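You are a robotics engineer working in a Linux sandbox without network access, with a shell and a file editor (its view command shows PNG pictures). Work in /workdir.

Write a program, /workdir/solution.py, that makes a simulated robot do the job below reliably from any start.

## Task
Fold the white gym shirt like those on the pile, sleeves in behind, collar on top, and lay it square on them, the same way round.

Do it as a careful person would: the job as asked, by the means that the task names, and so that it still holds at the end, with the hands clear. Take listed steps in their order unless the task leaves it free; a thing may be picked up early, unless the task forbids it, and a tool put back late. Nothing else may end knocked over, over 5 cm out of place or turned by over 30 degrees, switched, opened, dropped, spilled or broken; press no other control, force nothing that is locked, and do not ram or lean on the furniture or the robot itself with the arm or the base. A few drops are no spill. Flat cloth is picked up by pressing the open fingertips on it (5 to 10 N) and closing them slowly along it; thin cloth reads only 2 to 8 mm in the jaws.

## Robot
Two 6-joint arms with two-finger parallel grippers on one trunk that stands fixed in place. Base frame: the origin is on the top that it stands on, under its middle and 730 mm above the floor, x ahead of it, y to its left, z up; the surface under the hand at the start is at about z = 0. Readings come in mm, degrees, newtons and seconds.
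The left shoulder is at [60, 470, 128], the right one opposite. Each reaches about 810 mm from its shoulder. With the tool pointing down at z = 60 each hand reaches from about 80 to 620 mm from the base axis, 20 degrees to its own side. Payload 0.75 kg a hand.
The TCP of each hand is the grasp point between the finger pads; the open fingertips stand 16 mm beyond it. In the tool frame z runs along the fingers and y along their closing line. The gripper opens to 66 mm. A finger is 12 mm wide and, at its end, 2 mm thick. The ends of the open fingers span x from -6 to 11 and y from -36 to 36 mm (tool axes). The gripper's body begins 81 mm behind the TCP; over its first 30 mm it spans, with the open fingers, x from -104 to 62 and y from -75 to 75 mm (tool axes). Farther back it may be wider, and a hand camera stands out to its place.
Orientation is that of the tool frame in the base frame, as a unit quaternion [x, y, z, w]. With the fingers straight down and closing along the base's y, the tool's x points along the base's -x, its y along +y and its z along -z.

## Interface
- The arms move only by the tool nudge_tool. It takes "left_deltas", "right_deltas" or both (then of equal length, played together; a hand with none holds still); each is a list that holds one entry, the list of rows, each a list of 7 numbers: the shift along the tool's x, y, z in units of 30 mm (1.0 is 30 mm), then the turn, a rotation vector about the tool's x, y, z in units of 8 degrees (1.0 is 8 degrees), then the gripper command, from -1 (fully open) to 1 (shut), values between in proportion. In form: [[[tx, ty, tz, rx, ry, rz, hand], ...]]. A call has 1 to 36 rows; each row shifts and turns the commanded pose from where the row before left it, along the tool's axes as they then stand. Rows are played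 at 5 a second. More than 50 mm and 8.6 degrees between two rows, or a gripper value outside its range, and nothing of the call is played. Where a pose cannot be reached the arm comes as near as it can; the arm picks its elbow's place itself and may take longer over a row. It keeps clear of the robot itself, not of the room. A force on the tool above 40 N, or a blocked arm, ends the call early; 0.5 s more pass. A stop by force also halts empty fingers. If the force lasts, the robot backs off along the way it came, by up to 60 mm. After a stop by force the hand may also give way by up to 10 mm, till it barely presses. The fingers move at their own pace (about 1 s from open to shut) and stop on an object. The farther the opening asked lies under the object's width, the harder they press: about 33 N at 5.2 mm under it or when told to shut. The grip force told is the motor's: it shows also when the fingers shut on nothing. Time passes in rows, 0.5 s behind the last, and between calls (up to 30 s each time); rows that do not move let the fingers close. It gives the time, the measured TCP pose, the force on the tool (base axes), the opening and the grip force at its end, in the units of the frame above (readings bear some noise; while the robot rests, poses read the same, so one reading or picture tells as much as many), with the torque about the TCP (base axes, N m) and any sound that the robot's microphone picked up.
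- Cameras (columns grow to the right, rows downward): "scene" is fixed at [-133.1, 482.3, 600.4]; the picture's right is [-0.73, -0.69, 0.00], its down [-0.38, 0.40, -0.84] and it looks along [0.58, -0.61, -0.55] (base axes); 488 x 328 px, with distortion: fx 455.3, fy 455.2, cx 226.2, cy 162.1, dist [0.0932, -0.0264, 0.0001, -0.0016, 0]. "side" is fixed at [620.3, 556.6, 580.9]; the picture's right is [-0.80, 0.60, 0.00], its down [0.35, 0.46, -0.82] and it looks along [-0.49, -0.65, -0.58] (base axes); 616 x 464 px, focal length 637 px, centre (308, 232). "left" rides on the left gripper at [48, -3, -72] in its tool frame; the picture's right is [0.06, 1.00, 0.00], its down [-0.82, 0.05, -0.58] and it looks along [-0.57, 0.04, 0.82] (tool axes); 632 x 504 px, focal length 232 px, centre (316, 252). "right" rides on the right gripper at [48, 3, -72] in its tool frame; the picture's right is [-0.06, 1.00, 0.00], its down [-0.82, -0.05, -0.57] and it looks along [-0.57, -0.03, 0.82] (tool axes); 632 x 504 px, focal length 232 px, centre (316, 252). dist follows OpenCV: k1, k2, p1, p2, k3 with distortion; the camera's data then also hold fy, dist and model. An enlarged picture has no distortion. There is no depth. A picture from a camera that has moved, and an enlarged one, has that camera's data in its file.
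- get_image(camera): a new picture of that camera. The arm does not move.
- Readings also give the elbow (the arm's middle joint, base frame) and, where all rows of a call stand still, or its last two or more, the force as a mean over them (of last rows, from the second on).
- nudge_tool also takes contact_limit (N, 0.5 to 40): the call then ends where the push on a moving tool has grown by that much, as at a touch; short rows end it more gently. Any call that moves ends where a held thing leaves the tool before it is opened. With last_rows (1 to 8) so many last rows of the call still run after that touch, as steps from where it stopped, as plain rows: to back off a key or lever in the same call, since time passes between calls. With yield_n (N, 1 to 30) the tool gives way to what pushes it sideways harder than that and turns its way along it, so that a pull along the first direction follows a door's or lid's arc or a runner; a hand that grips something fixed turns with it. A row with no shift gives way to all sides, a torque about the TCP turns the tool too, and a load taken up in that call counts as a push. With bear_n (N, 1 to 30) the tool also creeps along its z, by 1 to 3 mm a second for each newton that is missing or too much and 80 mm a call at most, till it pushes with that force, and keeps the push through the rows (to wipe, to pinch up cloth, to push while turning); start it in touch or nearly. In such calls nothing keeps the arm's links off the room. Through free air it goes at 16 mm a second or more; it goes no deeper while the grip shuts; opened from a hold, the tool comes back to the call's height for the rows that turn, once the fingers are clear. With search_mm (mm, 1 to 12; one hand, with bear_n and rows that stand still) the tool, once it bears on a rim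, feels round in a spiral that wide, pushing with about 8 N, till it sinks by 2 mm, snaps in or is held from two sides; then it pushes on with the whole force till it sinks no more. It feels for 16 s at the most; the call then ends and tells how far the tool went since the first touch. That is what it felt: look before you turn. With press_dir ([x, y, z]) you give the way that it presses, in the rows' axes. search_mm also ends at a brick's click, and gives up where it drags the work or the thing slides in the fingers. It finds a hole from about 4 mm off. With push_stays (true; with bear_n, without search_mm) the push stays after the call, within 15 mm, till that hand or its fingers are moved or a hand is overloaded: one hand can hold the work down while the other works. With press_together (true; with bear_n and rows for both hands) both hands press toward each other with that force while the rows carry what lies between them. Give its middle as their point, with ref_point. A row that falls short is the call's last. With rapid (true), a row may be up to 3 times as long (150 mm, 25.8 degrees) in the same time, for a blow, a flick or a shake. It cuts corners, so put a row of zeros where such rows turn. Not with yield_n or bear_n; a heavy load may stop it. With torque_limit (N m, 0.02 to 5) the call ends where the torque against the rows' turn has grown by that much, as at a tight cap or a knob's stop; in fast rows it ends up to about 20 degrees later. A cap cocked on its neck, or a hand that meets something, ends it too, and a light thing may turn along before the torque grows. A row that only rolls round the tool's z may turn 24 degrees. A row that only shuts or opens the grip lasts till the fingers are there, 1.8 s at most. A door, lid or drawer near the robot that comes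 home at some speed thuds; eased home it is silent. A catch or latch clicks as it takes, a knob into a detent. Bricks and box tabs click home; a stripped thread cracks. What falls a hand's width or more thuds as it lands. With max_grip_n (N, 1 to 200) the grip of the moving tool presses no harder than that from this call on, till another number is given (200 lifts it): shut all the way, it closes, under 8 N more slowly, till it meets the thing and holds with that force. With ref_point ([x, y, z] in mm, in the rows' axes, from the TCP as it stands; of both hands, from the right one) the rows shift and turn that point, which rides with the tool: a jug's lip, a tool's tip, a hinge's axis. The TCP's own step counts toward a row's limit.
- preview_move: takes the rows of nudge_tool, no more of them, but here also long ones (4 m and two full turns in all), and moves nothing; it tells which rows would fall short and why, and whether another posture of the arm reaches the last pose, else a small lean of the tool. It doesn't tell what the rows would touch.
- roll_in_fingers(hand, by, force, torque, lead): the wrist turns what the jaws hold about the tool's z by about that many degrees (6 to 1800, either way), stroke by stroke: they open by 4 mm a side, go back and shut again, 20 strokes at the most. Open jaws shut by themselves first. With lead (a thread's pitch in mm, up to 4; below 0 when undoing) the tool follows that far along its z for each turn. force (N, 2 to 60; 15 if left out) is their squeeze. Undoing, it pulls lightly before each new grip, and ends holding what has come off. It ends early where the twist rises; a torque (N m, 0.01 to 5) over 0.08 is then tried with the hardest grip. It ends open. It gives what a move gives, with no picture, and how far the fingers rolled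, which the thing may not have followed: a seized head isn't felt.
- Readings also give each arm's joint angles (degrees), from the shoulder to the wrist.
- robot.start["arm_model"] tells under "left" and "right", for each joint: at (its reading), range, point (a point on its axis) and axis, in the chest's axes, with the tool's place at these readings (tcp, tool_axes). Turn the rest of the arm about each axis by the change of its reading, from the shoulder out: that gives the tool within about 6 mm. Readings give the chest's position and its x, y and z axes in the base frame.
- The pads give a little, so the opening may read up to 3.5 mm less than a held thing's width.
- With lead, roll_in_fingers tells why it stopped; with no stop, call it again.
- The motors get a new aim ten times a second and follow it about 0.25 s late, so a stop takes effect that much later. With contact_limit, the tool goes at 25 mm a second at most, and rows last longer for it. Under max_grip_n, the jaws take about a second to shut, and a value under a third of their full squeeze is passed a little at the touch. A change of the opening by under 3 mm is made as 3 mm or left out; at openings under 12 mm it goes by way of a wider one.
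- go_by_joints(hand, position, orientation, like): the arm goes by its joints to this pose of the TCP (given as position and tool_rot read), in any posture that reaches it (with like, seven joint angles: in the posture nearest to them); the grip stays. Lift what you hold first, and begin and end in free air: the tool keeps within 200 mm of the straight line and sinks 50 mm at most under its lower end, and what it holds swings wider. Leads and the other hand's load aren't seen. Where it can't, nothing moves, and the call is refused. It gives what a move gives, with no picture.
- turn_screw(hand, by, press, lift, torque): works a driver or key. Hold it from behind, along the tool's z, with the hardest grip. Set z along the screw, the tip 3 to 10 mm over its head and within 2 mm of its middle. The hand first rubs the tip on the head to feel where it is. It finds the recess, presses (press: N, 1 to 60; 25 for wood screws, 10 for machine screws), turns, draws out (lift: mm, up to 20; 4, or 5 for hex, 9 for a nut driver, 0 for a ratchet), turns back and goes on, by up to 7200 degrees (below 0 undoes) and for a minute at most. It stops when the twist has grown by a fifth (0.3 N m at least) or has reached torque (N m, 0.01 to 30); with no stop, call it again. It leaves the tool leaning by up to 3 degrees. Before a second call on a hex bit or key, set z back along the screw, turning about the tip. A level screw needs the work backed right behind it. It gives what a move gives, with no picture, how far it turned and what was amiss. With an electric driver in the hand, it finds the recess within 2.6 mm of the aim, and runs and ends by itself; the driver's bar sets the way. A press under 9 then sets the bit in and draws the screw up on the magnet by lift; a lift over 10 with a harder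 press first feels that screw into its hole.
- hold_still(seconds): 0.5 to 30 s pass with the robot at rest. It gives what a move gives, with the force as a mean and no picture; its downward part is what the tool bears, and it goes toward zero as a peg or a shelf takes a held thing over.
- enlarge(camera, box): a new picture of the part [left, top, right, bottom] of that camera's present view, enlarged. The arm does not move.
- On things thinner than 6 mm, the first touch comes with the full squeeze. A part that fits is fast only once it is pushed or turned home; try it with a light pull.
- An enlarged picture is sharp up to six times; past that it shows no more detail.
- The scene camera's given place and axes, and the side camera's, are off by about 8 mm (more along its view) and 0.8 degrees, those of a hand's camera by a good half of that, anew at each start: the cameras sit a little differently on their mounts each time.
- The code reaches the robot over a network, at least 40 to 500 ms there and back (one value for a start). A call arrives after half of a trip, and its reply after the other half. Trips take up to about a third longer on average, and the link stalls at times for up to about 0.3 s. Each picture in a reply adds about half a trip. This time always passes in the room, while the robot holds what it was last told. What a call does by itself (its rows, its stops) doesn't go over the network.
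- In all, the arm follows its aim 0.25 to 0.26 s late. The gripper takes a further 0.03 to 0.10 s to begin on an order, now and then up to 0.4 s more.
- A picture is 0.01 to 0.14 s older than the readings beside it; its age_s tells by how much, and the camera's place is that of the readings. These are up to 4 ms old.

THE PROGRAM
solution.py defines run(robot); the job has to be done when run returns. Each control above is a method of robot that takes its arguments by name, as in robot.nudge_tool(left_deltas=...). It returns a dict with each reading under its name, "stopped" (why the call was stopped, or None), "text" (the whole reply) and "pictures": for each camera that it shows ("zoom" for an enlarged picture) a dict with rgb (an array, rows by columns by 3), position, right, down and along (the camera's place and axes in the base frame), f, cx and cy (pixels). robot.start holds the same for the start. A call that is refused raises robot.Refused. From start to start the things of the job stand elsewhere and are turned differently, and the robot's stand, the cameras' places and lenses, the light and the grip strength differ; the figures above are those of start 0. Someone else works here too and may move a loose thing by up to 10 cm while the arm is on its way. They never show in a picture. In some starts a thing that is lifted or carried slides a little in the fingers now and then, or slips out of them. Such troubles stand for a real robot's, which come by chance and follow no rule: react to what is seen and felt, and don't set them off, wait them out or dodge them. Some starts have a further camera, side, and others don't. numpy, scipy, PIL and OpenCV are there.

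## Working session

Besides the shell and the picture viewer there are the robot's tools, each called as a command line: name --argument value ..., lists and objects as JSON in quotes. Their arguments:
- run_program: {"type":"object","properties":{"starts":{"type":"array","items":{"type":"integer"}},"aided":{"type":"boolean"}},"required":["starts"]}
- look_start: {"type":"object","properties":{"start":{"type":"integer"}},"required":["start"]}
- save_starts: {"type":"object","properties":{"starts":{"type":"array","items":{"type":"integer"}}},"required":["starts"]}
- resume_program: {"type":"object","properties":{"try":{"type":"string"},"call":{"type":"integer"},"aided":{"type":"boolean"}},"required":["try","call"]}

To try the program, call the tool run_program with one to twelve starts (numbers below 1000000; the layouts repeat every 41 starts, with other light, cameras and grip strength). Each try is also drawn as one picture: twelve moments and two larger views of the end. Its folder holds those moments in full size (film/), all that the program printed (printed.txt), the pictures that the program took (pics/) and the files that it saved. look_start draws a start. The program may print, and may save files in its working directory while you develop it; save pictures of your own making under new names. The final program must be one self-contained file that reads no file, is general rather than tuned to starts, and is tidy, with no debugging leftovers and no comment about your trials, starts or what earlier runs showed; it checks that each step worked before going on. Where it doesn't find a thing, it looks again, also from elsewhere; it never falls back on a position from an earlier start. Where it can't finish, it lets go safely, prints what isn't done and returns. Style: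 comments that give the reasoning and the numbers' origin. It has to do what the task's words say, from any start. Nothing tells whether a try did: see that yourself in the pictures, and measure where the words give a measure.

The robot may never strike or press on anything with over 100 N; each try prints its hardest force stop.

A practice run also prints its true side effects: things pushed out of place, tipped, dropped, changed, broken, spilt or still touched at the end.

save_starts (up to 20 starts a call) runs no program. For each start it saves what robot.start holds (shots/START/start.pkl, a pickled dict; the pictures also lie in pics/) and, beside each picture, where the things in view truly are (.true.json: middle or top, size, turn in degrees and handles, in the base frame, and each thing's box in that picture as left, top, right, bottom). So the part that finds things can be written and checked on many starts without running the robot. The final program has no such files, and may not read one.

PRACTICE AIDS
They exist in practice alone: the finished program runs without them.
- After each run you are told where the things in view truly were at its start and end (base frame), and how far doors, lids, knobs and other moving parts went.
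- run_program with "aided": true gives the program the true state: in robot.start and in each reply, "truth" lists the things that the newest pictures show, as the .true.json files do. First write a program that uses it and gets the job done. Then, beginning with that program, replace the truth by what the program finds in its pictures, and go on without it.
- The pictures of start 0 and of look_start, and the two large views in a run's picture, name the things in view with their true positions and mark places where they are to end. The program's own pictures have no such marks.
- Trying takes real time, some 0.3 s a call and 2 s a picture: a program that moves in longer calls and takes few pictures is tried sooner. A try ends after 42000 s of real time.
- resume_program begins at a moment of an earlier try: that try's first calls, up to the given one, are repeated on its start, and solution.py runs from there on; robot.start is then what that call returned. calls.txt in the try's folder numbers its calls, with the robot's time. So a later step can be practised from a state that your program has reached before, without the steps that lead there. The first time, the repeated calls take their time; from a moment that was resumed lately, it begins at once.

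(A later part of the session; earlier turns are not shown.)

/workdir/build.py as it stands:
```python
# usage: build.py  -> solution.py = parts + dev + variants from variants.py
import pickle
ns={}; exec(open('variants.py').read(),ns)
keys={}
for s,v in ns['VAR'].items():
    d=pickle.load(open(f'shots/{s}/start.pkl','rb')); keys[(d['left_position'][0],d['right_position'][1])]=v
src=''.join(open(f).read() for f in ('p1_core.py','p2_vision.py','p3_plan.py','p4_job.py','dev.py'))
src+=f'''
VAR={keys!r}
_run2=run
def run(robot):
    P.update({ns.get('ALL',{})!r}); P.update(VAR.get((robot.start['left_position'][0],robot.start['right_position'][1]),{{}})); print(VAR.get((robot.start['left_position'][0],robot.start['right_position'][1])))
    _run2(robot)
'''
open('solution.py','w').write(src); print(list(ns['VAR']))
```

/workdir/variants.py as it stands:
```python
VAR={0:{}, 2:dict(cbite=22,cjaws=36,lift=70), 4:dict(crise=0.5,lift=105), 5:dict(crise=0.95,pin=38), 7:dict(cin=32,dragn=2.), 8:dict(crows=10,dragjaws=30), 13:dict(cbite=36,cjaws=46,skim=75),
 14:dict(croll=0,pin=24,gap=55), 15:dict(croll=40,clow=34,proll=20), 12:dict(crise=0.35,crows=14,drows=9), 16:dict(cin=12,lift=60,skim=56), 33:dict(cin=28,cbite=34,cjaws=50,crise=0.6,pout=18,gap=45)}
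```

```bash
cd /workdir; ls; wc -l p*.py dev.py mock.py variants.py build.py
```

```text
build.py
dev.py
dl.py
e1.py
e2.py
e3.py
e4.py
geo0.py
geo1.py
geo2.py
geo3.py
geo4.py
geo5.py
geo6.py
lib0.py
lib1.py
lib2.py
mk.sh
mock.py
mont.py
old_carry.py
old_p4_run012.py
p1_core.py
p2_vision.py
p3_plan.py
p4_job.py
pics
rs.sh
runs
shots
show.py
solution.py
start0
sv.py
t1.py
t2.py
t3.py
t4.py
tools_overview.py
v
variants.py
  282 p1_core.py
  326 p2_vision.py
  168 p3_plan.py
  293 p4_job.py
   40 dev.py
   53 mock.py
    2 variants.py
   15 build.py
 1179 total
```

```bash
cd /workdir; cat p1_core.py
```

```text
"""Fold the gym shirt like those on the pile and lay it on them.

Lengths are in mm and angles in degrees, in the base frame. A garment's own
frame has u from the middle of the hem toward the collar and v to the left of it.
"""
from itertools import product

import cv2
import numpy as np
from scipy import ndimage
from scipy.spatial.transform import Rotation

HANDS = ("left", "right")
UP = np.array([0.0, 0.0, 1.0])

# Figures from the robot's description.
TIP = 16.0                      # the fingertips stand this far beyond the TCP
OPEN = 66.0                     # full opening of the jaws
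ROW_MM, ROW_DEG = 30.0, 8.0     # units of a row
MAX_MM, MAX_DEG = 48.0, 8.3     # just under the 50 mm and 8.6 degrees allowed per row
MAX_ROWS = 36
# Points of the gripper's body in tool axes from the fingertips: the spans that are given for its
# first 30 mm (the jaws' rail along y, a bracket either way along x), and the wrist behind it.
BODY = np.array([(x, side * y, z) for x, y in ((-104, 35), (-45, 75), (45, 75), (62, 30))
                 for side in (-1, 0, 1) for z in (-97, -127)]
                + [(x, y, -216) for x in (-45, 45) for y in (-45, 45)], float)

TRAVEL_Z = 110.0                # fingertips cross the table this high, over baskets and piles


class Trouble(Exception):
    """A step did not work and cannot be put right."""


# ---------------------------------------------------------------- geometry

def rot(axis, degrees):
    """Rotation matrix about an axis."""
    return cv2.Rodrigues(np.asarray(axis, float) * np.radians(degrees))[0]


def rot_y(degrees):
    c, s = np.cos(np.radians(degrees)), np.sin(np.radians(degrees))
    return np.array([[c, 0, s], [0, 1, 0], [-s, 0, c]])


def rot_z(degrees):
    c, s = np.cos(np.radians(degrees)), np.sin(np.radians(degrees))
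    return np.array([[c, -s, 0], [s, c, 0], [0, 0, 1]])


def turn_vector(matrix):
    """Rotation vector in degrees."""
    return Rotation.from_matrix(matrix).as_rotvec(degrees=True)


def heading(degrees):
    return np.array([np.cos(np.radians(degrees)), np.sin(np.radians(degrees))])


def bearing(vector):
    return float(np.degrees(np.arctan2(vector[1], vector[0])))


def wrap(degrees):
    return (degrees + 180.0) % 360.0 - 180.0


def at_height(xy, z):
    return np.array([xy[0], xy[1], z], float)


def tool(yaw, lean=0.0):
    """Tool axes with the hand camera looking toward yaw and the fingers leaning that way.

    The jaws close across yaw, so both fingertips stand at the same height."""
    return rot_z(yaw) @ rot_y(180.0 - lean)


def tipped(axes, toward, degrees):
    """Tool axes tipped so that fingers that pointed down point toward a bearing."""
    return rot(at_height(heading(toward - 90.0), 0), degrees) @ axes


def place(pose, points):
    """Points (u, v) of a garment lying at pose (x, y, turn), in the base frame."""
    return np.asarray(points, float) @ rot_z(pose[2])[:2, :2].T + np.asarray(pose[:2])


def unplace(pose, points):
    """Points of the base frame in the frame of a garment."""
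    return (np.asarray(points, float) - np.asarray(pose[:2])) @ rot_z(pose[2])[:2, :2]


def along_outline(polygon, step):
    """Evenly spread points on a closed polygon."""
    closed = np.vstack([polygon, polygon[:1]])
    run = np.r_[0, np.cumsum(np.linalg.norm(np.diff(closed, axis=0), axis=1))]
    s = np.arange(0, run[-1], step)
    return np.c_[np.interp(s, run, closed[:, 0]), np.interp(s, run, closed[:, 1])]


# ---------------------------------------------------------------- the arms

class Arm:
    """One arm: its kinematics, its readings and their errors.

    Angles are kept as (azimuth, upper arm from upright, elbow bend, forearm roll, wrist bend,
    tool roll). A pose is (fingertip middle, tool axes)."""

    def __init__(self, name, start):
        self.name = name
        model = start["arm_model"][name]
        points = np.array(model["point"], float)
        self.shoulder = points[1] + np.array(start["chest position"])
        self.upper = np.linalg.norm(points[3] - points[1])
        self.fore = np.linalg.norm(points[5] - points[3])
        self.hand = np.linalg.norm(np.array(model["tcp"]) - points[5]) + TIP
        # The upper arm is cranked, so its line differs from the shoulder's reading by a fixed angle.
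        line = points[3] - points[1]
        crank = np.degrees(np.arcsin(np.hypot(*line[:2]) / self.upper))
        crank = crank * np.sign(line[:2] @ (points[5] - points[1])[:2]) - model["at"][1]
        ranges = np.array(model["range"], float)[[0, 1, 3, 4, 5, 6]]
        self.ranges = ranges + np.array([0, crank, -crank, 0, 0, 0])[:, None]
        self.errors = np.zeros(12)      # six joint zeros, then shift and turn of the camera's mount
        self.read(start)
        picture = start["pictures"][name]
        tip, axes = self.reading
        self.mount = (axes.T @ (picture["position"] - tip),
                      axes.T @ np.c_[picture["right"], picture["down"], picture["along"]])
        self.opening = OPEN             # what the jaws were last told

    def read(self, reply):
        axes = Rotation.from_quat(reply[self.name + "_tool_rot"]).as_matrix()
        self.reading = (np.array(reply[self.name + "_position"]) + TIP * axes[:, 2], axes)
        self.width = reply[self.name + "_grip_width"]

    def angles(self, tip, axes):
        wrist = tip - self.hand * axes[:, 2] - self.shoulder
        a, b = self.upper, self.fore
        d = min(np.linalg.norm(wrist), a + b - 1e-6)
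        slope = np.degrees(np.arctan2(np.hypot(wrist[0], wrist[1]), wrist[2]))
        upper = slope - np.degrees(np.arccos(np.clip((a * a + d * d - b * b) / (2 * a * d), -1, 1)))
        fore = slope + np.degrees(np.arccos(np.clip((b * b + d * d - a * a) / (2 * b * d), -1, 1)))
        m = (rot_z(bearing(wrist)) @ rot_y(fore)).T @ axes
        return np.array([bearing(wrist), upper, fore - upper, bearing(m[:2, 2]),
                         np.degrees(np.arccos(np.clip(m[2, 2], -1, 1))), bearing((-m[2, 0], m[2, 1]))])

    def links(self, q):
        """Elbow, wrist and pose at these angles."""
        swing = rot_z(q[0])
        fore = swing @ rot_y(q[1] + q[2])
        axes = fore @ rot_z(q[3]) @ rot_y(q[4]) @ rot_z(q[5])
        elbow = self.shoulder + self.upper * (swing @ rot_y(q[1]))[:, 2]
        wrist = elbow + self.fore * fore[:, 2]
        return elbow, wrist, (wrist + self.hand * axes[:, 2], axes)

    def shifted(self, pose, change):
        return self.links(self.angles(*pose) + change)[2]

    @property
    def pose(self):
        """Where the fingertips truly are."""
        return self.shifted(self.reading, self.errors[:6])

    def camera(self, pose, errors=None):
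        """Place and axes of the hand's camera when the tool truly has this pose."""
        errors = self.errors if errors is None else errors
        tip, axes = pose
        return (tip + axes @ (self.mount[0] + errors[6:9]),
                axes @ cv2.Rodrigues(np.radians(errors[9:]))[0] @ self.mount[1])

    def slack(self, tip, axes):
        """How far, in degrees, the nearest joint is from trouble; below 0 the pose is avoided.

        An elbow within 20 degrees of straight and a wrist within 15 are trouble too: there small
        steps of the tool need large steps of the joints."""
        q = self.angles(tip, axes) - self.errors[:6]
        stretch = np.linalg.norm(tip - self.hand * axes[:, 2] - self.shoulder) - self.upper - self.fore
        return min((q - self.ranges[:, 0]).min() - 3, (self.ranges[:, 1] - q).min() - 3,
                   q[2] - 20 - max(stretch, 0), 150 - q[2], q[4] - 15)

    def spine(self, pose):
        """Points along the forearm and the hand, for keeping the two arms apart."""
        elbow, wrist, _ = self.links(self.angles(*pose[:2]))
        return np.vstack([np.linspace(elbow, wrist, 5), np.linspace(wrist, pose[0] - 100 * pose[1][:, 2], 3)])


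def between(a, b, share):
    """The step (fingertips, axes, opening) that lies a share of the way from a to b."""
    turn = cv2.Rodrigues(np.radians(turn_vector(a[1].T @ b[1])) * share)[0]
    return a[0] + (b[0] - a[0]) * share, a[1] @ turn, a[2] + (b[2] - a[2]) * share


def rows_needed(a, b, mm=MAX_MM):
    return max(1, int(np.ceil(max(np.linalg.norm(b[0] - a[0]) / mm,
                                  np.linalg.norm(turn_vector(a[1].T @ b[1])) / MAX_DEG))))


def line(a, b, rows):
    """Evenly spaced steps from a (left out) to b."""
    return [between(a, b, k / rows) for k in range(1, rows + 1)]


class Rig:
    """Moves the two arms along tracks of steps (fingertips, axes, opening), in true coordinates.

    Friction stops a hand several mm short of its command. Each call counts its rows from where the
    hand is read to be, so that lag cancels in a call that goes on the way the last one ended."""

    def __init__(self, robot):
        self.robot = robot
        self.arms = {name: Arm(name, robot.start) for name in HANDS}

    def step(self, hand):
        """The step at which a hand stands."""
        return (*self.arms[hand].pose, self.arms[hand].opening)

    def play(self, tracks, **options):
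        """Plays the tracks together; returns whether they ran to their end."""
        count = max(map(len, tracks.values()))
        told = {h: [(*self.arms[h].reading, self.arms[h].opening)] for h in tracks}
        for k in range(count):
            goals = {}
            for h, track in tracks.items():
                tip, axes, opening = track[min(k, len(track) - 1)]
                goals[h] = (*self.arms[h].shifted((tip, axes), -self.arms[h].errors[:6]), opening)
            rows = max(rows_needed(told[h][-1], goals[h]) for h in tracks)
            for h in tracks:
                told[h] += line(told[h][-1], goals[h], rows)
        count = max(map(len, told.values())) - 1
        return all(self._call({h: steps[k:k + MAX_ROWS + 1] for h, steps in told.items()}, options)
                   for k in range(0, count, MAX_ROWS))

    def _call(self, told, options):
        deltas = {h + "_deltas": [[
            [*map(float, a[1].T @ (b[0] - TIP * b[1][:, 2] - a[0] + TIP * a[1][:, 2]) / ROW_MM),
             *map(float, turn_vector(a[1].T @ b[1]) / ROW_DEG), float(np.clip(1 - 2 * b[2] / OPEN, -1, 1))]
            for a, b in zip(steps, steps[1:])]] for h, steps in told.items()}
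        reply = self.robot.nudge_tool(**deltas, **options)
        for h, arm in self.arms.items():
            arm.read(reply)
            if h in told:
                arm.opening = told[h][-1][2]
        return not reply["stopped"] and "out of reach" not in reply["text"]

    def route(self, hand, start, goal, height):
        """Corners of a way to goal: up, across by the joints (which is always in reach), down."""
        arm = self.arms[hand]

        def raised(step):
            tip = at_height(step[0], max(step[0][2], height))
            while tip[2] > step[0][2] + 5 and arm.slack(tip, step[1]) < 0:
                tip[2] -= 5
            return tip, step[1], step[2]

        a, b = raised(start), raised(goal)
        qa, qb = arm.angles(*a[:2]), arm.angles(*b[:2])
        corners = [start, a]
        for share in np.linspace(0, 1, 13)[1:]:
            tip, axes = arm.links(qa + (qb - qa) * share)[2]
            floor = a[0][2] + (b[0][2] - a[0][2]) * share
            corners.append((at_height(tip, max(tip[2], min(floor, height))), axes, goal[2]))
        return corners + [goal]

    def travel(self, goals, height=TRAVEL_Z, first=None):
        """Takes the hands to their goals through free air, after the tracks in first."""
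        first = {h: (first or {}).get(h, [self.step(h)]) for h in goals}
        lead = max(map(len, first.values()))
        routes = {h: self.route(h, first[h][-1], goal, height) for h, goal in goals.items()}
        cost = {h: np.cumsum([0] + [max(np.linalg.norm(b[0] - a[0]) / MAX_MM, 1e-3,
                                        np.linalg.norm(turn_vector(a[1].T @ b[1])) / MAX_DEG)
                                    for a, b in zip(r, r[1:])]) for h, r in routes.items()}
        rows = int(np.ceil(1.08 * max(c[-1] for c in cost.values()))) + 1
        tracks = {}
        for h, corners in routes.items():
            marks = np.interp(np.linspace(0, cost[h][-1], rows + 1)[1:], cost[h], np.arange(len(corners)))
            index = np.minimum(marks.astype(int), len(corners) - 2)
            tracks[h] = (first[h] + first[h][-1:] * (lead - len(first[h]))
                         + [between(corners[i], corners[i + 1], m - i) for i, m in zip(index, marks)])[lead == 1:]
        return self.play(tracks)
```

```bash
cd /workdir; cat p3_plan.py
```

```text
# ---------------------------------------------------------------- planning

MARGIN = 25.0           # cloth is kept this far from other things where there is room
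FRONT = 85.0            # and this far ahead of the post and the arms' feet
UPRIGHT_REACH = 555.0   # up to this far from its shoulder a hand works upright with the elbow well bent
ABOVE = 65.0            # from this far over a pinch the hand's camera checks the cloth


def backed(step, distance):
    """The step with the hand drawn back along its fingers."""
    return step[0] - distance * step[1][:, 2], step[1], step[2]


def beyond(value, limit, scale):
    """A cost that is 0 up to the limit and 1 a scale further on."""
    return (np.maximum(value - limit, 0) / scale) ** 2


def plan_spot(table, polygon, turn, needs):
    """The pose near this turn at which a garment lies clear of all else and handy for the arms.

    Each need (point of the garment, point of the base frame, least, most) bounds a distance."""
    origins = PLAN_POINTS[40:190:2, 120:260:2].reshape(-1, 2)
    rim = along_outline(polygon, 25.0)
    best = (np.inf, None)
    for extra in np.arange(-30, 31, 5):
        turned = (0, 0, turn + extra)
        room = table.room(origins[:, None] + place(turned, rim)).min(1)
        cost = (extra / 10) ** 2 + beyond(-room, -MARGIN, 15) + beyond(-room, -MARGIN / 2, 3)
        cost += beyond(-(origins[:, 0] + place(turned, rim)[:, 0].min()), -FRONT, 10)
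        for point, centre, least, most in needs:
            distance = np.linalg.norm(origins + place(turned, point) - centre[:2], axis=1)
            cost = cost + beyond(distance, most, 30) + beyond(-distance, -least, 20)
        best = min(best, (cost.min(), (*origins[cost.argmin()], turn + extra)))
    return np.array(best[1])


def plan_path(table, polygon, start, goal):
    """Poses from start to goal, a row apart, on a curve that takes the garment round obstacles."""
    middle = (polygon.min(0) + polygon.max(0)) / 2
    rim = along_outline(polygon, 25.0) - middle
    a, b, turn = place(start, middle), place(goal, middle), wrap(goal[2] - start[2])
    bulges = np.stack(np.meshgrid(*[np.arange(-120, 121, 20.0)] * 2), -1).reshape(-1, 2)

    def poses(shares, bulge, delay):
        return (a + (b - a) * shares[:, None] + 4 * (shares * (1 - shares))[:, None] * bulge[..., None, :],
                start[2] + turn * (shares - delay * shares * (1 - shares)))

    options = []
    for delay in (0.0, -0.8, 0.8):
        middles, turns = poses(np.linspace(0, 1, 21), bulges, delay)
        rims = np.array([place((0, 0, t), rim) for t in turns])
        cost = beyond(-table.room(middles[:, :, None] + rims).min(2), -MARGIN, 8).mean(1)
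        cost += (np.linalg.norm(bulges, axis=1) / 150) ** 2 + 0.1 * abs(delay)
        options.append((cost.min(), cost.argmin(), delay))
    _, index, delay = min(options)
    # At 4 degrees and 18 mm a row the cloth is dragged at about 0.1 m/s, too slowly to billow.
    rows = int(np.clip(max(abs(turn) / 4, (np.linalg.norm(b - a) + np.linalg.norm(bulges[index])) / 18), 4, 30))
    middles, turns = poses(np.linspace(0, 1, rows + 1), bulges[index], delay)
    return [np.array([*place((*m, t), -middle), t]) for m, t in zip(middles, turns)]


def plan_contacts(arms, path, polygon, spots):
    """The two spots by which the hands drag a garment: far apart, about its middle, in easy reach.

    Cloth that is pushed ahead of a finger for more than about 100 mm buckles, so spots near the
    leading edges are better."""
    ways = np.array([place(pose, spots) for pose in path])
    rim = along_outline(polygon, 15.0) - spots[:, None]
    distance = np.linalg.norm(rim, axis=2)
    ahead = []
    for pose, move in zip(path, np.diff(ways, axis=0)):
        move = unplace((0, 0, pose[2]), move)
        along = (rim * move[:, None]).sum(2) / np.linalg.norm(move, axis=1, keepdims=True)
        ahead.append(np.where(along > 0.8 * distance, along, 0).max(1))
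    cost = {}
    for hand, arm in arms.items():
        distance = np.linalg.norm(ways - arm.shoulder[:2], axis=2)
        cost[hand] = (beyond(distance.max(0), UPRIGHT_REACH, 50) + beyond(-distance.min(0), -240, 20)
                      + beyond(-np.linalg.norm(ways, axis=2).min(0), -170, 15)
                      + beyond(np.array(ahead), 80, 50).mean(0))
    apart = ways[:, :, None] - ways[:, None]
    pairs = (cost["left"][:, None] + cost["right"] + beyond(-np.linalg.norm(apart[0], axis=2), -340, 40)
             + beyond(-apart[..., 1].min(0), -60, 40)
             + beyond(np.linalg.norm((spots[:, None] + spots) / 2 - spots.mean(0), axis=2), 0, 70))
    left, right = np.unravel_index(pairs.argmin(), pairs.shape)
    return {"left": spots[left], "right": spots[right]}


def drag_track(arm, path, spot, z, opening):
    """Steps that keep the fingertips on a spot of the garment and turn with it.

    Beyond its upright reach the hand leans outward; each degree gains it 3.4 mm."""
    points = np.array([place(pose, spot) for pose in path])
    out = points - arm.shoulder[:2]
    azimuths = np.array([bearing(o) for o in out])
    turns = np.array([pose[2] for pose in path])
    lacking = np.maximum(np.linalg.norm(out, axis=1) - UPRIGHT_REACH, 0)
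    yaws = turns + np.average(azimuths - turns, weights=lacking + 5)
    leans = np.minimum(lacking / 3.4 / np.maximum(np.cos(np.radians(yaws - azimuths)), 0.5), 45)
    return [(at_height(p, z), tool(yaw, lean), opening) for p, yaw, lean in zip(points, yaws, leans)]


def hand_gap(a, b):
    """The gap between the bodies of the two grippers, along the line from one to the other."""
    way = (b[0] - a[0]) / np.linalg.norm(b[0] - a[0])
    return (b[0] @ way + (BODY @ b[1].T @ way).min()) - (a[0] @ way + (BODY @ a[1].T @ way).max())


def strain(arm, table, steps):
    """A cost for coming near the joints' limits or near obstacles on these steps."""
    return (beyond(-min(arm.slack(*step[:2]) for step in steps), -6, 2)
            + beyond(-min(table.headroom(*step[:2]) for step in steps), -20, 5)
            + beyond(-min(np.linalg.norm(arm.spine(step)[:, :2], axis=1).min() for step in steps), -150, 15))


def plan_hands(arms, table, outward, roll, track, jaws):
    """For each hand the steps of a fold whose pinch closes about along the bearing outward.

    track(hand, axes, roll) gives the steps for a way of holding the hand; the way is chosen that
    is nearest to upright, square and fully rolled while all steps are in reach and clear."""
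    options = {hand: [] for hand in arms}
    for hand, arm in arms.items():
        for side, skew, lean, share in product((90, -90), (0, -15, 15, -30, 30), (0, 10, 20, 28, 35), (1, 0.5, 0)):
            yaw = outward + side + skew
            steps = track(hand, tool(yaw, lean), share * roll, 4)
            away = abs(wrap(yaw - bearing(steps[0][0] - arm.shoulder)))
            if away < 140:
                pinch = (steps[0][0] + at_height(heading(outward) * jaws / 2, 0), *steps[0][1:])
                steps = [backed(pinch, ABOVE), pinch, *steps, backed(steps[-1], 45)]
                cost = strain(arm, table, steps) + (skew / 20) ** 2 + (lean / 25) ** 2 + 4 * (1 - share)
                options[hand].append((cost + beyond(away, 90, 60), (tool(yaw, lean), share * roll), steps))
        options[hand] = sorted(options[hand], key=lambda option: option[0])[:20]
    left, right = min(product(options["left"], options["right"]), key=lambda pair: (
        pair[0][0] + pair[1][0] + beyond(-min(map(hand_gap, pair[0][2], pair[1][2])), -10, 6)))
    return {"left": left[1], "right": right[1]}


def fold_track(grip, axes, outward, span, rise, roll, low, rows):
    """Steps that turn a pinched edge over like a page, to land span further in.

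    The arc is a half circle of the given rise, slackened on the way up, where a taut flap would
    drag the rest along. The fingers roll to point back at the fold, so the pinched bit lies flat."""
    steps = []
    for share in np.linspace(0, 1, rows + 1):
        angle = np.pi * share
        radius = 1 - P['slack'] * max(np.sin(2 * angle), 0) - P['slack2'] * max(-np.sin(2 * angle), 0)
        tip = at_height(grip - heading(outward) * span / 2 * (1 - radius * np.cos(angle)),
                        CLOTH_Z + (low - CLOTH_Z) * share + rise * radius * np.sin(angle))
        steps.append((tip, tipped(axes, outward, roll * share), 0.0))
    return steps


def view_step(arm, centre, swing=0.0, height=250.0):
    """Where a hand looks at a point of the table from its own side, over its fingers.

    The camera sees freely from 12 degrees behind the fingers' line to 34 ahead of it."""
    out = np.asarray(centre[:2]) - arm.shoulder[:2]
    yaw = bearing(out) + swing
    back = np.clip(np.linalg.norm(out) - 230, 60, 190)
    while True:
        tip = at_height(centre - back * heading(yaw), height)
        lean = np.clip(np.degrees(np.arctan2(back + 60, height + 80)) - 20, 0, 35)
        if arm.slack(tip, tool(yaw, lean)) > 3 or back > 400:
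            return tip, tool(yaw, lean), OPEN
        back += 15
```

```bash
cd /workdir; cat p4_job.py
```

```text
# ---------------------------------------------------------------- the job

P = dict(out=8, jaws=42, force=7.0, roll=35, rise=0.9, slack=0.08, slack2=0.05, low=14, allow=4, sallow=22, tipout=3, tipu=11, hemu=18,
         cbite=28, cjaws=40, cin=20, crise=0.75, croll=25, clow=26, callow=10, crows=20,
         pin=30, pout=10, lift=85, skim=62, proll=0, gap=35, endu=8, dragn=3.0, dragjaws=60, drows=20, stop=99)

# Fingertips, yaw and lean for the first pictures: they cover the table from several sides, and
# move every joint enough to tell its error.
SURVEY = [{"left": ((230, 260, 330), -30, 12), "right": ((250, -320, 330), 0, 0)},
          {"left": ((380, 330, 280), -90, 10), "right": ((330, -230, 320), -80, 0)},
          {"left": ((320, 300, 320), 50, 5), "right": ((300, -350, 300), 60, 8)},
          {"left": ((400, 330, 250), -20, 10), "right": ((230, -130, 330), 30, 15)},
          {"left": ((190, 350, 220), -60, 0), "right": ((380, -60, 200), 90, 12)},
          {"left": ((330, 170, 170), -10, 5), "right": ((260, -140, 190), 30, 10)}]

HOVER = 10.0            # pressing begins this far over the cloth, which covers the arm's errors
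PRESS_ROWS = 5          # at 16 mm/s the hand closes that gap within these rows
DRAG_N = 3.0


class Job:
    def __init__(self, robot):
        self.robot, self.rig = robot, Rig(robot)
        self.arms = self.rig.arms
        self.sides, self.end = [None, None], (0.0, 0.0)
        self.radius = CLOTH_Z       # of the shirt's edges: half its thickness

    # ------------------------------------------------------------ looking

    def snap(self, hands):
        return [View(self.robot.get_image(camera=h)["pictures"][h], self.arms[h]) for h in hands]

    def survey(self):
        views = []
        for stop in SURVEY:
            self.rig.travel({h: (np.array(tip, float), tool(yaw, lean), OPEN) for h, (tip, yaw, lean) in stop.items()})
            views += self.snap(HANDS)
        found = survey_shirt(views)
        if found is None:
            raise Trouble("no open shirt is seen")
        self.pose, self.half = found
        self.table = Table(views, [arm.shoulder for arm in self.arms.values()])
        shirt = ndimage.binary_dilation(plan_mask(place(self.pose, self.outline())), iterations=2)
        found = find_pile(views, self.half, self.arms["right"].shoulder[:2], 600, without=shirt | ~self.table.top)
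        if found is None:
            raise Trouble("no pile is seen")
        self.pile, self.size = found
        self.table.set_pile(place(self.pile, pile_outline(self.half, *self.size)))
        print('survey', self.pose, self.pile, self.size, 'far', PLAN_POINTS[:, 100][self.table.top[:, 100]][:, 0].max())

    def outline(self):
        return folded_outline(self.half, self.sides, self.end)

    def centre(self):
        """The middle of the shirt as it is folded now, in its own frame."""
        outline = self.outline()
        return (outline.min(0) + outline.max(0)) / 2

    def middle(self):
        return place(self.pose, self.centre())

    def measure(self, views, loose):
        """Fits the shirt's pose and folds to the views; the folds named in loose may be well off."""
        folded = [k for k in (0, 1) if self.sides[k] is not None]

        def unpack(values):
            return [values[5 + 2 * k:][:2] if k in folded else None for k in (0, 1)], values[3:5]

        guess = np.concatenate([self.pose, self.end] + [(0, 0) if s is None else s for s in self.sides])
        spread = np.repeat([30.0, 10.0] + [20.0 if name in loose else 3.0 for name in ("end", 0, 1)], [2, 1, 2, 2, 2])
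        values, borne = fit_outline(views, lambda p: place(p, folded_outline(self.half, *unpack(p))), guess, spread,
                                    self.radius, (25, 16, 10, 6, 5), self.radius)
        print('measure', guess, '->', values, 'borne %.2f' % borne)
        if borne < 0.5:
            return False
        self.pose = values[:3]
        self.sides, self.end = unpack(values)
        return True

    def look(self, first=None, loose=(), hands=HANDS):
        """Finds the shirt anew: where it should be, else round about, else from other sides."""
        views = []
        for swing in (0, 25, -25):
            self.rig.travel({h: view_step(self.arms[h], self.middle(), swing * (1 if h == "right" else -1))
                             for h in hands}, first=first)
            first = None
            views += self.snap(hands)
            if self.measure(views, loose):
                return
            expected = self.pose
            self.pose, _ = search(views, self.outline(), self.radius, self.pose[2] + np.arange(-40, 41, 5),
                                  self.middle(), 160, self.table.height > 0)
            if self.measure(views, loose):
                return
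            self.pose = expected
        raise Trouble("the shirt does not lie as it should")

    def offset(self, hand, point):
        """How far a point of the shirt lies from where it is taken to be, seen from just above it."""
        pose, borne = fit_outline(self.snap([hand]), lambda p: place(p, self.outline()), self.pose,
                                  np.array([10.0, 10, 1]), self.radius, (12, 8, 5, 4), self.radius, place(self.pose, point))
        shift = place(pose, point) - place(self.pose, point)
        print('   hover', hand, shift, '%.2f' % borne)
        return shift if borne > 0.5 else np.zeros(2)

    # ------------------------------------------------------------ handling

    def press(self, steps, force):
        """Sets the fingertips down on the steps, from a little above, till they bear with this force."""
        self.rig.play({h: line(self.rig.step(h), backed(step, HOVER), 3) for h, step in steps.items()})
        for _ in range(4):
            self.rig.play({h: [self.rig.step(h)] * PRESS_ROWS for h in steps}, bear_n=force)
            if all(self.arms[h].pose[0][2] < step[0][2] + 5 for h, step in steps.items()):
                return

    def drag(self, path, contacts, opening, force):
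        """Slides the shirt along a path under fingertips that press on it, then looks at it."""
        tracks = {h: drag_track(self.arms[h], path, spot, self.radius, opening) for h, spot in contacts.items()}
        self.rig.travel({h: backed(track[0], 45) for h, track in tracks.items()})
        self.press({h: track[0] for h, track in tracks.items()}, force)
        self.rig.play({h: [(at_height(tip, self.arms[h].pose[0][2]), axes, opening) for tip, axes, _ in track[1:]]
                       for h, track in tracks.items()}, bear_n=force)
        self.pose = path[-1]
        self.look({h: line(self.rig.step(h), backed(self.rig.step(h), 70), 2) for h in contacts}, hands=list(contacts))

    def slide(self, turn, needs, spots):
        """Takes the shirt, flat on the table, to where the next fold is in reach."""
        goal = plan_spot(self.table, self.outline(), turn, needs)
        path = plan_path(self.table, self.outline(), self.pose, goal)
        contacts = plan_contacts(self.arms, path, self.outline(), spots)
        print('slide', self.pose, '->', goal, contacts, len(path))
        self.drag(path, contacts, 20.0, DRAG_N)

    def pinch(self, grips, axes, outward, jaws):
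        """Pinches up the cloth just outside the grips (points of the shirt); tells whether all hold.

        The inner finger stands still at the grip while the outer one sweeps the edge up to it,
        for a finger that moved on the cloth would pull the whole shirt along."""
        across = {h: axes[h][:, 1] * np.sign(axes[h][:2, 1] @ heading(outward)) for h in grips}
        hands = list(grips)
        for attempt in range(3):
            deeper = 8.0 * attempt
            steps = {h: (at_height(place(self.pose, grips[h]), self.radius) + across[h] * (jaws - deeper) / 2,
                         axes[h], jaws + deeper) for h in hands}
            self.rig.travel({h: backed(steps[h], ABOVE) for h in hands}, height=80 if attempt == 0 else 30)
            steps = {h: (steps[h][0] + at_height(self.offset(h, grips[h]), 0), *steps[h][1:]) for h in hands}
            self.press(steps, P['force'])
            self.dev(hands)
            tracks = {}
            for h in hands:
                tip, now, opening = self.rig.step(h)
                shut = (tip - across[h] * opening / 2, now, 0.0)
                tracks[h] = line(self.rig.step(h), shut, 4) + [shut] * 2
            self.rig.play(tracks, bear_n=P['force'])
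            print('PINCH', attempt, jaws, {h: self.arms[h].width for h in hands})
            hands = [h for h in hands if self.arms[h].width < 1.5]
            if not hands:
                return True
            self.rig.play({h: line(self.rig.step(h), backed(self.rig.step(h), 50), 2) for h in hands})
        return False

    def release(self, hands, opening=26.0):
        """Tracks that open the jaws and draw the fingers out from the cloth."""
        tracks = {}
        for hand in hands:
            opened = (*self.rig.step(hand)[:2], opening)
            tracks[hand] = [opened] + line(opened, backed(opened, 55), 3)
        return tracks

    def fold(self, grips, outward, spans, rise, roll, low, jaws, rows):
        """Turns an edge over with both hands. outward is the bearing from the fold to that edge."""
        def track(hand, axes, roll, rows):
            return fold_track(place(self.pose, grips[hand]), axes, outward, spans[hand], rise * spans[hand] / 2,
                              roll, low, rows)

        ways = plan_hands(self.arms, self.table, outward, roll, track, jaws)
        tracks = {h: track(h, *ways[h], rows) for h in HANDS}
        axes = {h: ways[h][0] for h in HANDS}
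        for h, t in tracks.items():
            print('fold', h, t[0][0], t[-1][0], 'yaw %.0f lean %.0f roll %.0f' % (wrap(bearing(-axes[h][:2, 0]) - outward), np.degrees(np.arccos(-axes[h][2, 2])), ways[h][1]),
                  'slack %.0f head %.0f' % (min(self.arms[h].slack(*s[:2]) for s in t), min(self.table.headroom(*s[:2]) for s in t)),
                  'gap %.0f' % min(map(hand_gap, *tracks.values())))
        if not self.pinch(grips, axes, outward, jaws):
            raise Trouble("the cloth cannot be pinched")
        self.rig.play({h: steps[1:-3] for h, steps in tracks.items()})
        if all(s is not None for s in self.sides):
            self.dev(['scene', 'side'])
        self.rig.play({h: steps[-3:] for h, steps in tracks.items()})
        return self.release(HANDS)

    def dev(self, cameras):
        for camera in cameras:
            if camera in self.robot.start['pictures']:
                self.robot.get_image(camera=camera)

    # ------------------------------------------------------------ the steps

    def side_grips(self, k):
        sign = (1, -1)[k]
        return {"left": (self.half[CUFF_HIGH] - (P['tipu'], P['jaws'] - P['tipout'])) * (1, sign),
                "right": (self.half[HEM] + (P['hemu'], P['out'] - P['jaws'])) * (1, sign)}

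    def fold_sides(self):
        width = self.size[1] + 4
        needs = [(self.side_grips(k)[h], self.arms[h].shoulder, 240, 550) for k in (0, 1) for h in HANDS]
        top, wide = self.half[NAPE, 0], self.half[CUFF_HIGH, 1]
        spots = np.stack(np.meshgrid(np.linspace(35, top - 45, 13), np.linspace(-wide, wide, 21)), -1).reshape(-1, 2)
        outline = self.outline().astype(np.float32)
        self.slide(90, needs, spots[[cv2.pointPolygonTest(outline, tuple(spot), True) > 30 for spot in spots]])
        for k in (1, 0):
            other = self.sides[1 - k]
            aim = np.full(2, width / 2) if other is None else width / 2 + (width / 2 - other) / 2
            grips = self.side_grips(k)
            spans = {h: 2 * (abs(g[1]) - np.interp(g[0], (0, top), aim)) - P['sallow' if h == 'left' else 'allow'] for h, g in grips.items()}
            first = self.fold(grips, self.pose[2] + (90, -90)[k], spans, P['rise'], P['roll'], P['low'], P['jaws'], 14)
            self.sides[k] = aim
            self.radius += 2.5
            self.look(first, [k])

    def shoulder_grips(self):
        grips = {}
        for hand, k, sign in (("right", 0, 1), ("left", 1, -1)):
            v = self.sides[k][1] - P['cin']
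            edge = np.interp(v, self.half[[NECK, SHOULDER], 1], self.half[[NECK, SHOULDER], 0])
            grips[hand] = np.array([edge - P['cbite'], sign * v])
        return grips

    def fold_collar(self):
        top = self.half[COLLAR_TIP, 0]
        end = top - self.size[0] - 4
        needs = []
        for h, g in self.shoulder_grips().items():
            needs += [((2 * end - g[0], g[1]), self.arms[h].shoulder, 240, 600), ((top, g[1]), np.zeros(2), 165, 999)]
        self.slide(180, needs, np.c_[np.r_[np.linspace(35, 135, 5), top - 65, top - 45], np.zeros(7)])
        grips = self.shoulder_grips()
        spans = {h: 2 * (g[0] - end) - P['callow'] for h, g in grips.items()}
        first = self.fold(grips, self.pose[2], spans, P['crise'], P['croll'], P['clow'], P['cjaws'], P['crows'])
        # From here on the shirt's frame is that of its upper half, which lies turned over.
        self.pose = np.array([*place(self.pose, (2 * end, 0)), wrap(self.pose[2] + 180)])
        self.sides, self.end, self.radius = self.sides[::-1], (end, end), 13.0
        self.look(first, ["end", 0, 1])
        self.dev(['scene', 'side'])

    def lay(self):
        arm = self.arms["right"]
        centre = self.centre()
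        length = self.half[COLLAR_TIP, 0] - np.mean(self.end)
        behind = np.array([*place(self.pile, (self.size[0] / 2 + P['gap'] + length / 2, 0)), self.pile[2]])
        goal = np.array([*place(behind, -centre), self.pile[2]])
        path = plan_path(self.table, self.outline(), self.pose, goal)
        print('slide', self.pose, '->', goal, len(path))
        self.rig.travel({"left": (np.array([330., 250, 220]), tool(-80, 30), OPEN)})
        self.drag(path, {"right": centre}, P['dragjaws'], P['dragn'])
        end = np.mean(self.end)
        grip = np.array([end + P['pin'], (self.sides[0][0] - self.sides[1][0] + self.sides[0][1] - self.sides[1][1]) / 4])
        axes = tool(self.pose[2] + 90)
        if not self.pinch({"right": grip}, {"right": axes}, self.pose[2] + 180, P['pin'] + P['pout']):
            raise Trouble("the cloth cannot be pinched")
        self.dev(['right'])
        laid = tool(self.pile[2] + 90)
        u0 = unplace(self.pile, arm.pose[0][:2])[0]

        def over(u, z, roll=0.0):
            return at_height(place(self.pile, (u, 0)), z), tipped(laid, self.pile[2], roll), 0.0

        a, b = over(u0 - 20, P['lift'] + 15), over(self.size[0] / 2 - 45, P['lift'] + 15)
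        c = over(P['endu'] - self.size[0] / 2, P['skim'], P['proll'])
        spy = (np.array([*(self.pile[:2] + (60, 360)), 150]), tool(-90, 50), OPEN)
        self.rig.play({"right": line(self.rig.step("right"), a, 5) + line(a, b, 6), "left": line(self.rig.step("left"), spy, 11)})
        self.dev(['scene', 'left'])
        m = over(0, P['skim'] + 5, P['proll'] / 2)
        self.rig.play({"right": line(self.rig.step("right"), m, P['drows'] // 3) + line(m, between(m, c, 0.8), P['drows'] // 3)})
        self.rig.play({"right": line(self.rig.step("right"), c, 3)})
        self.dev(['scene', 'left'])
        self.rig.travel({"right": (at_height(self.pile[:2] - 40 * heading(self.pile[2] + 90), 200), tool(self.pile[2] + 90), OPEN)},
                        first=self.release(["right"], 30.0), height=150)
        self.dev(['scene', 'left', 'right'])


def run(robot):
    job = Job(robot)
    robot.job = job
    try:
        job.survey()
        job.fold_sides()
        if P['stop'] > 1:
            job.fold_collar()
        if P['stop'] > 2:
            job.lay()
    except Trouble as trouble:
        print("Not done:", trouble)
```

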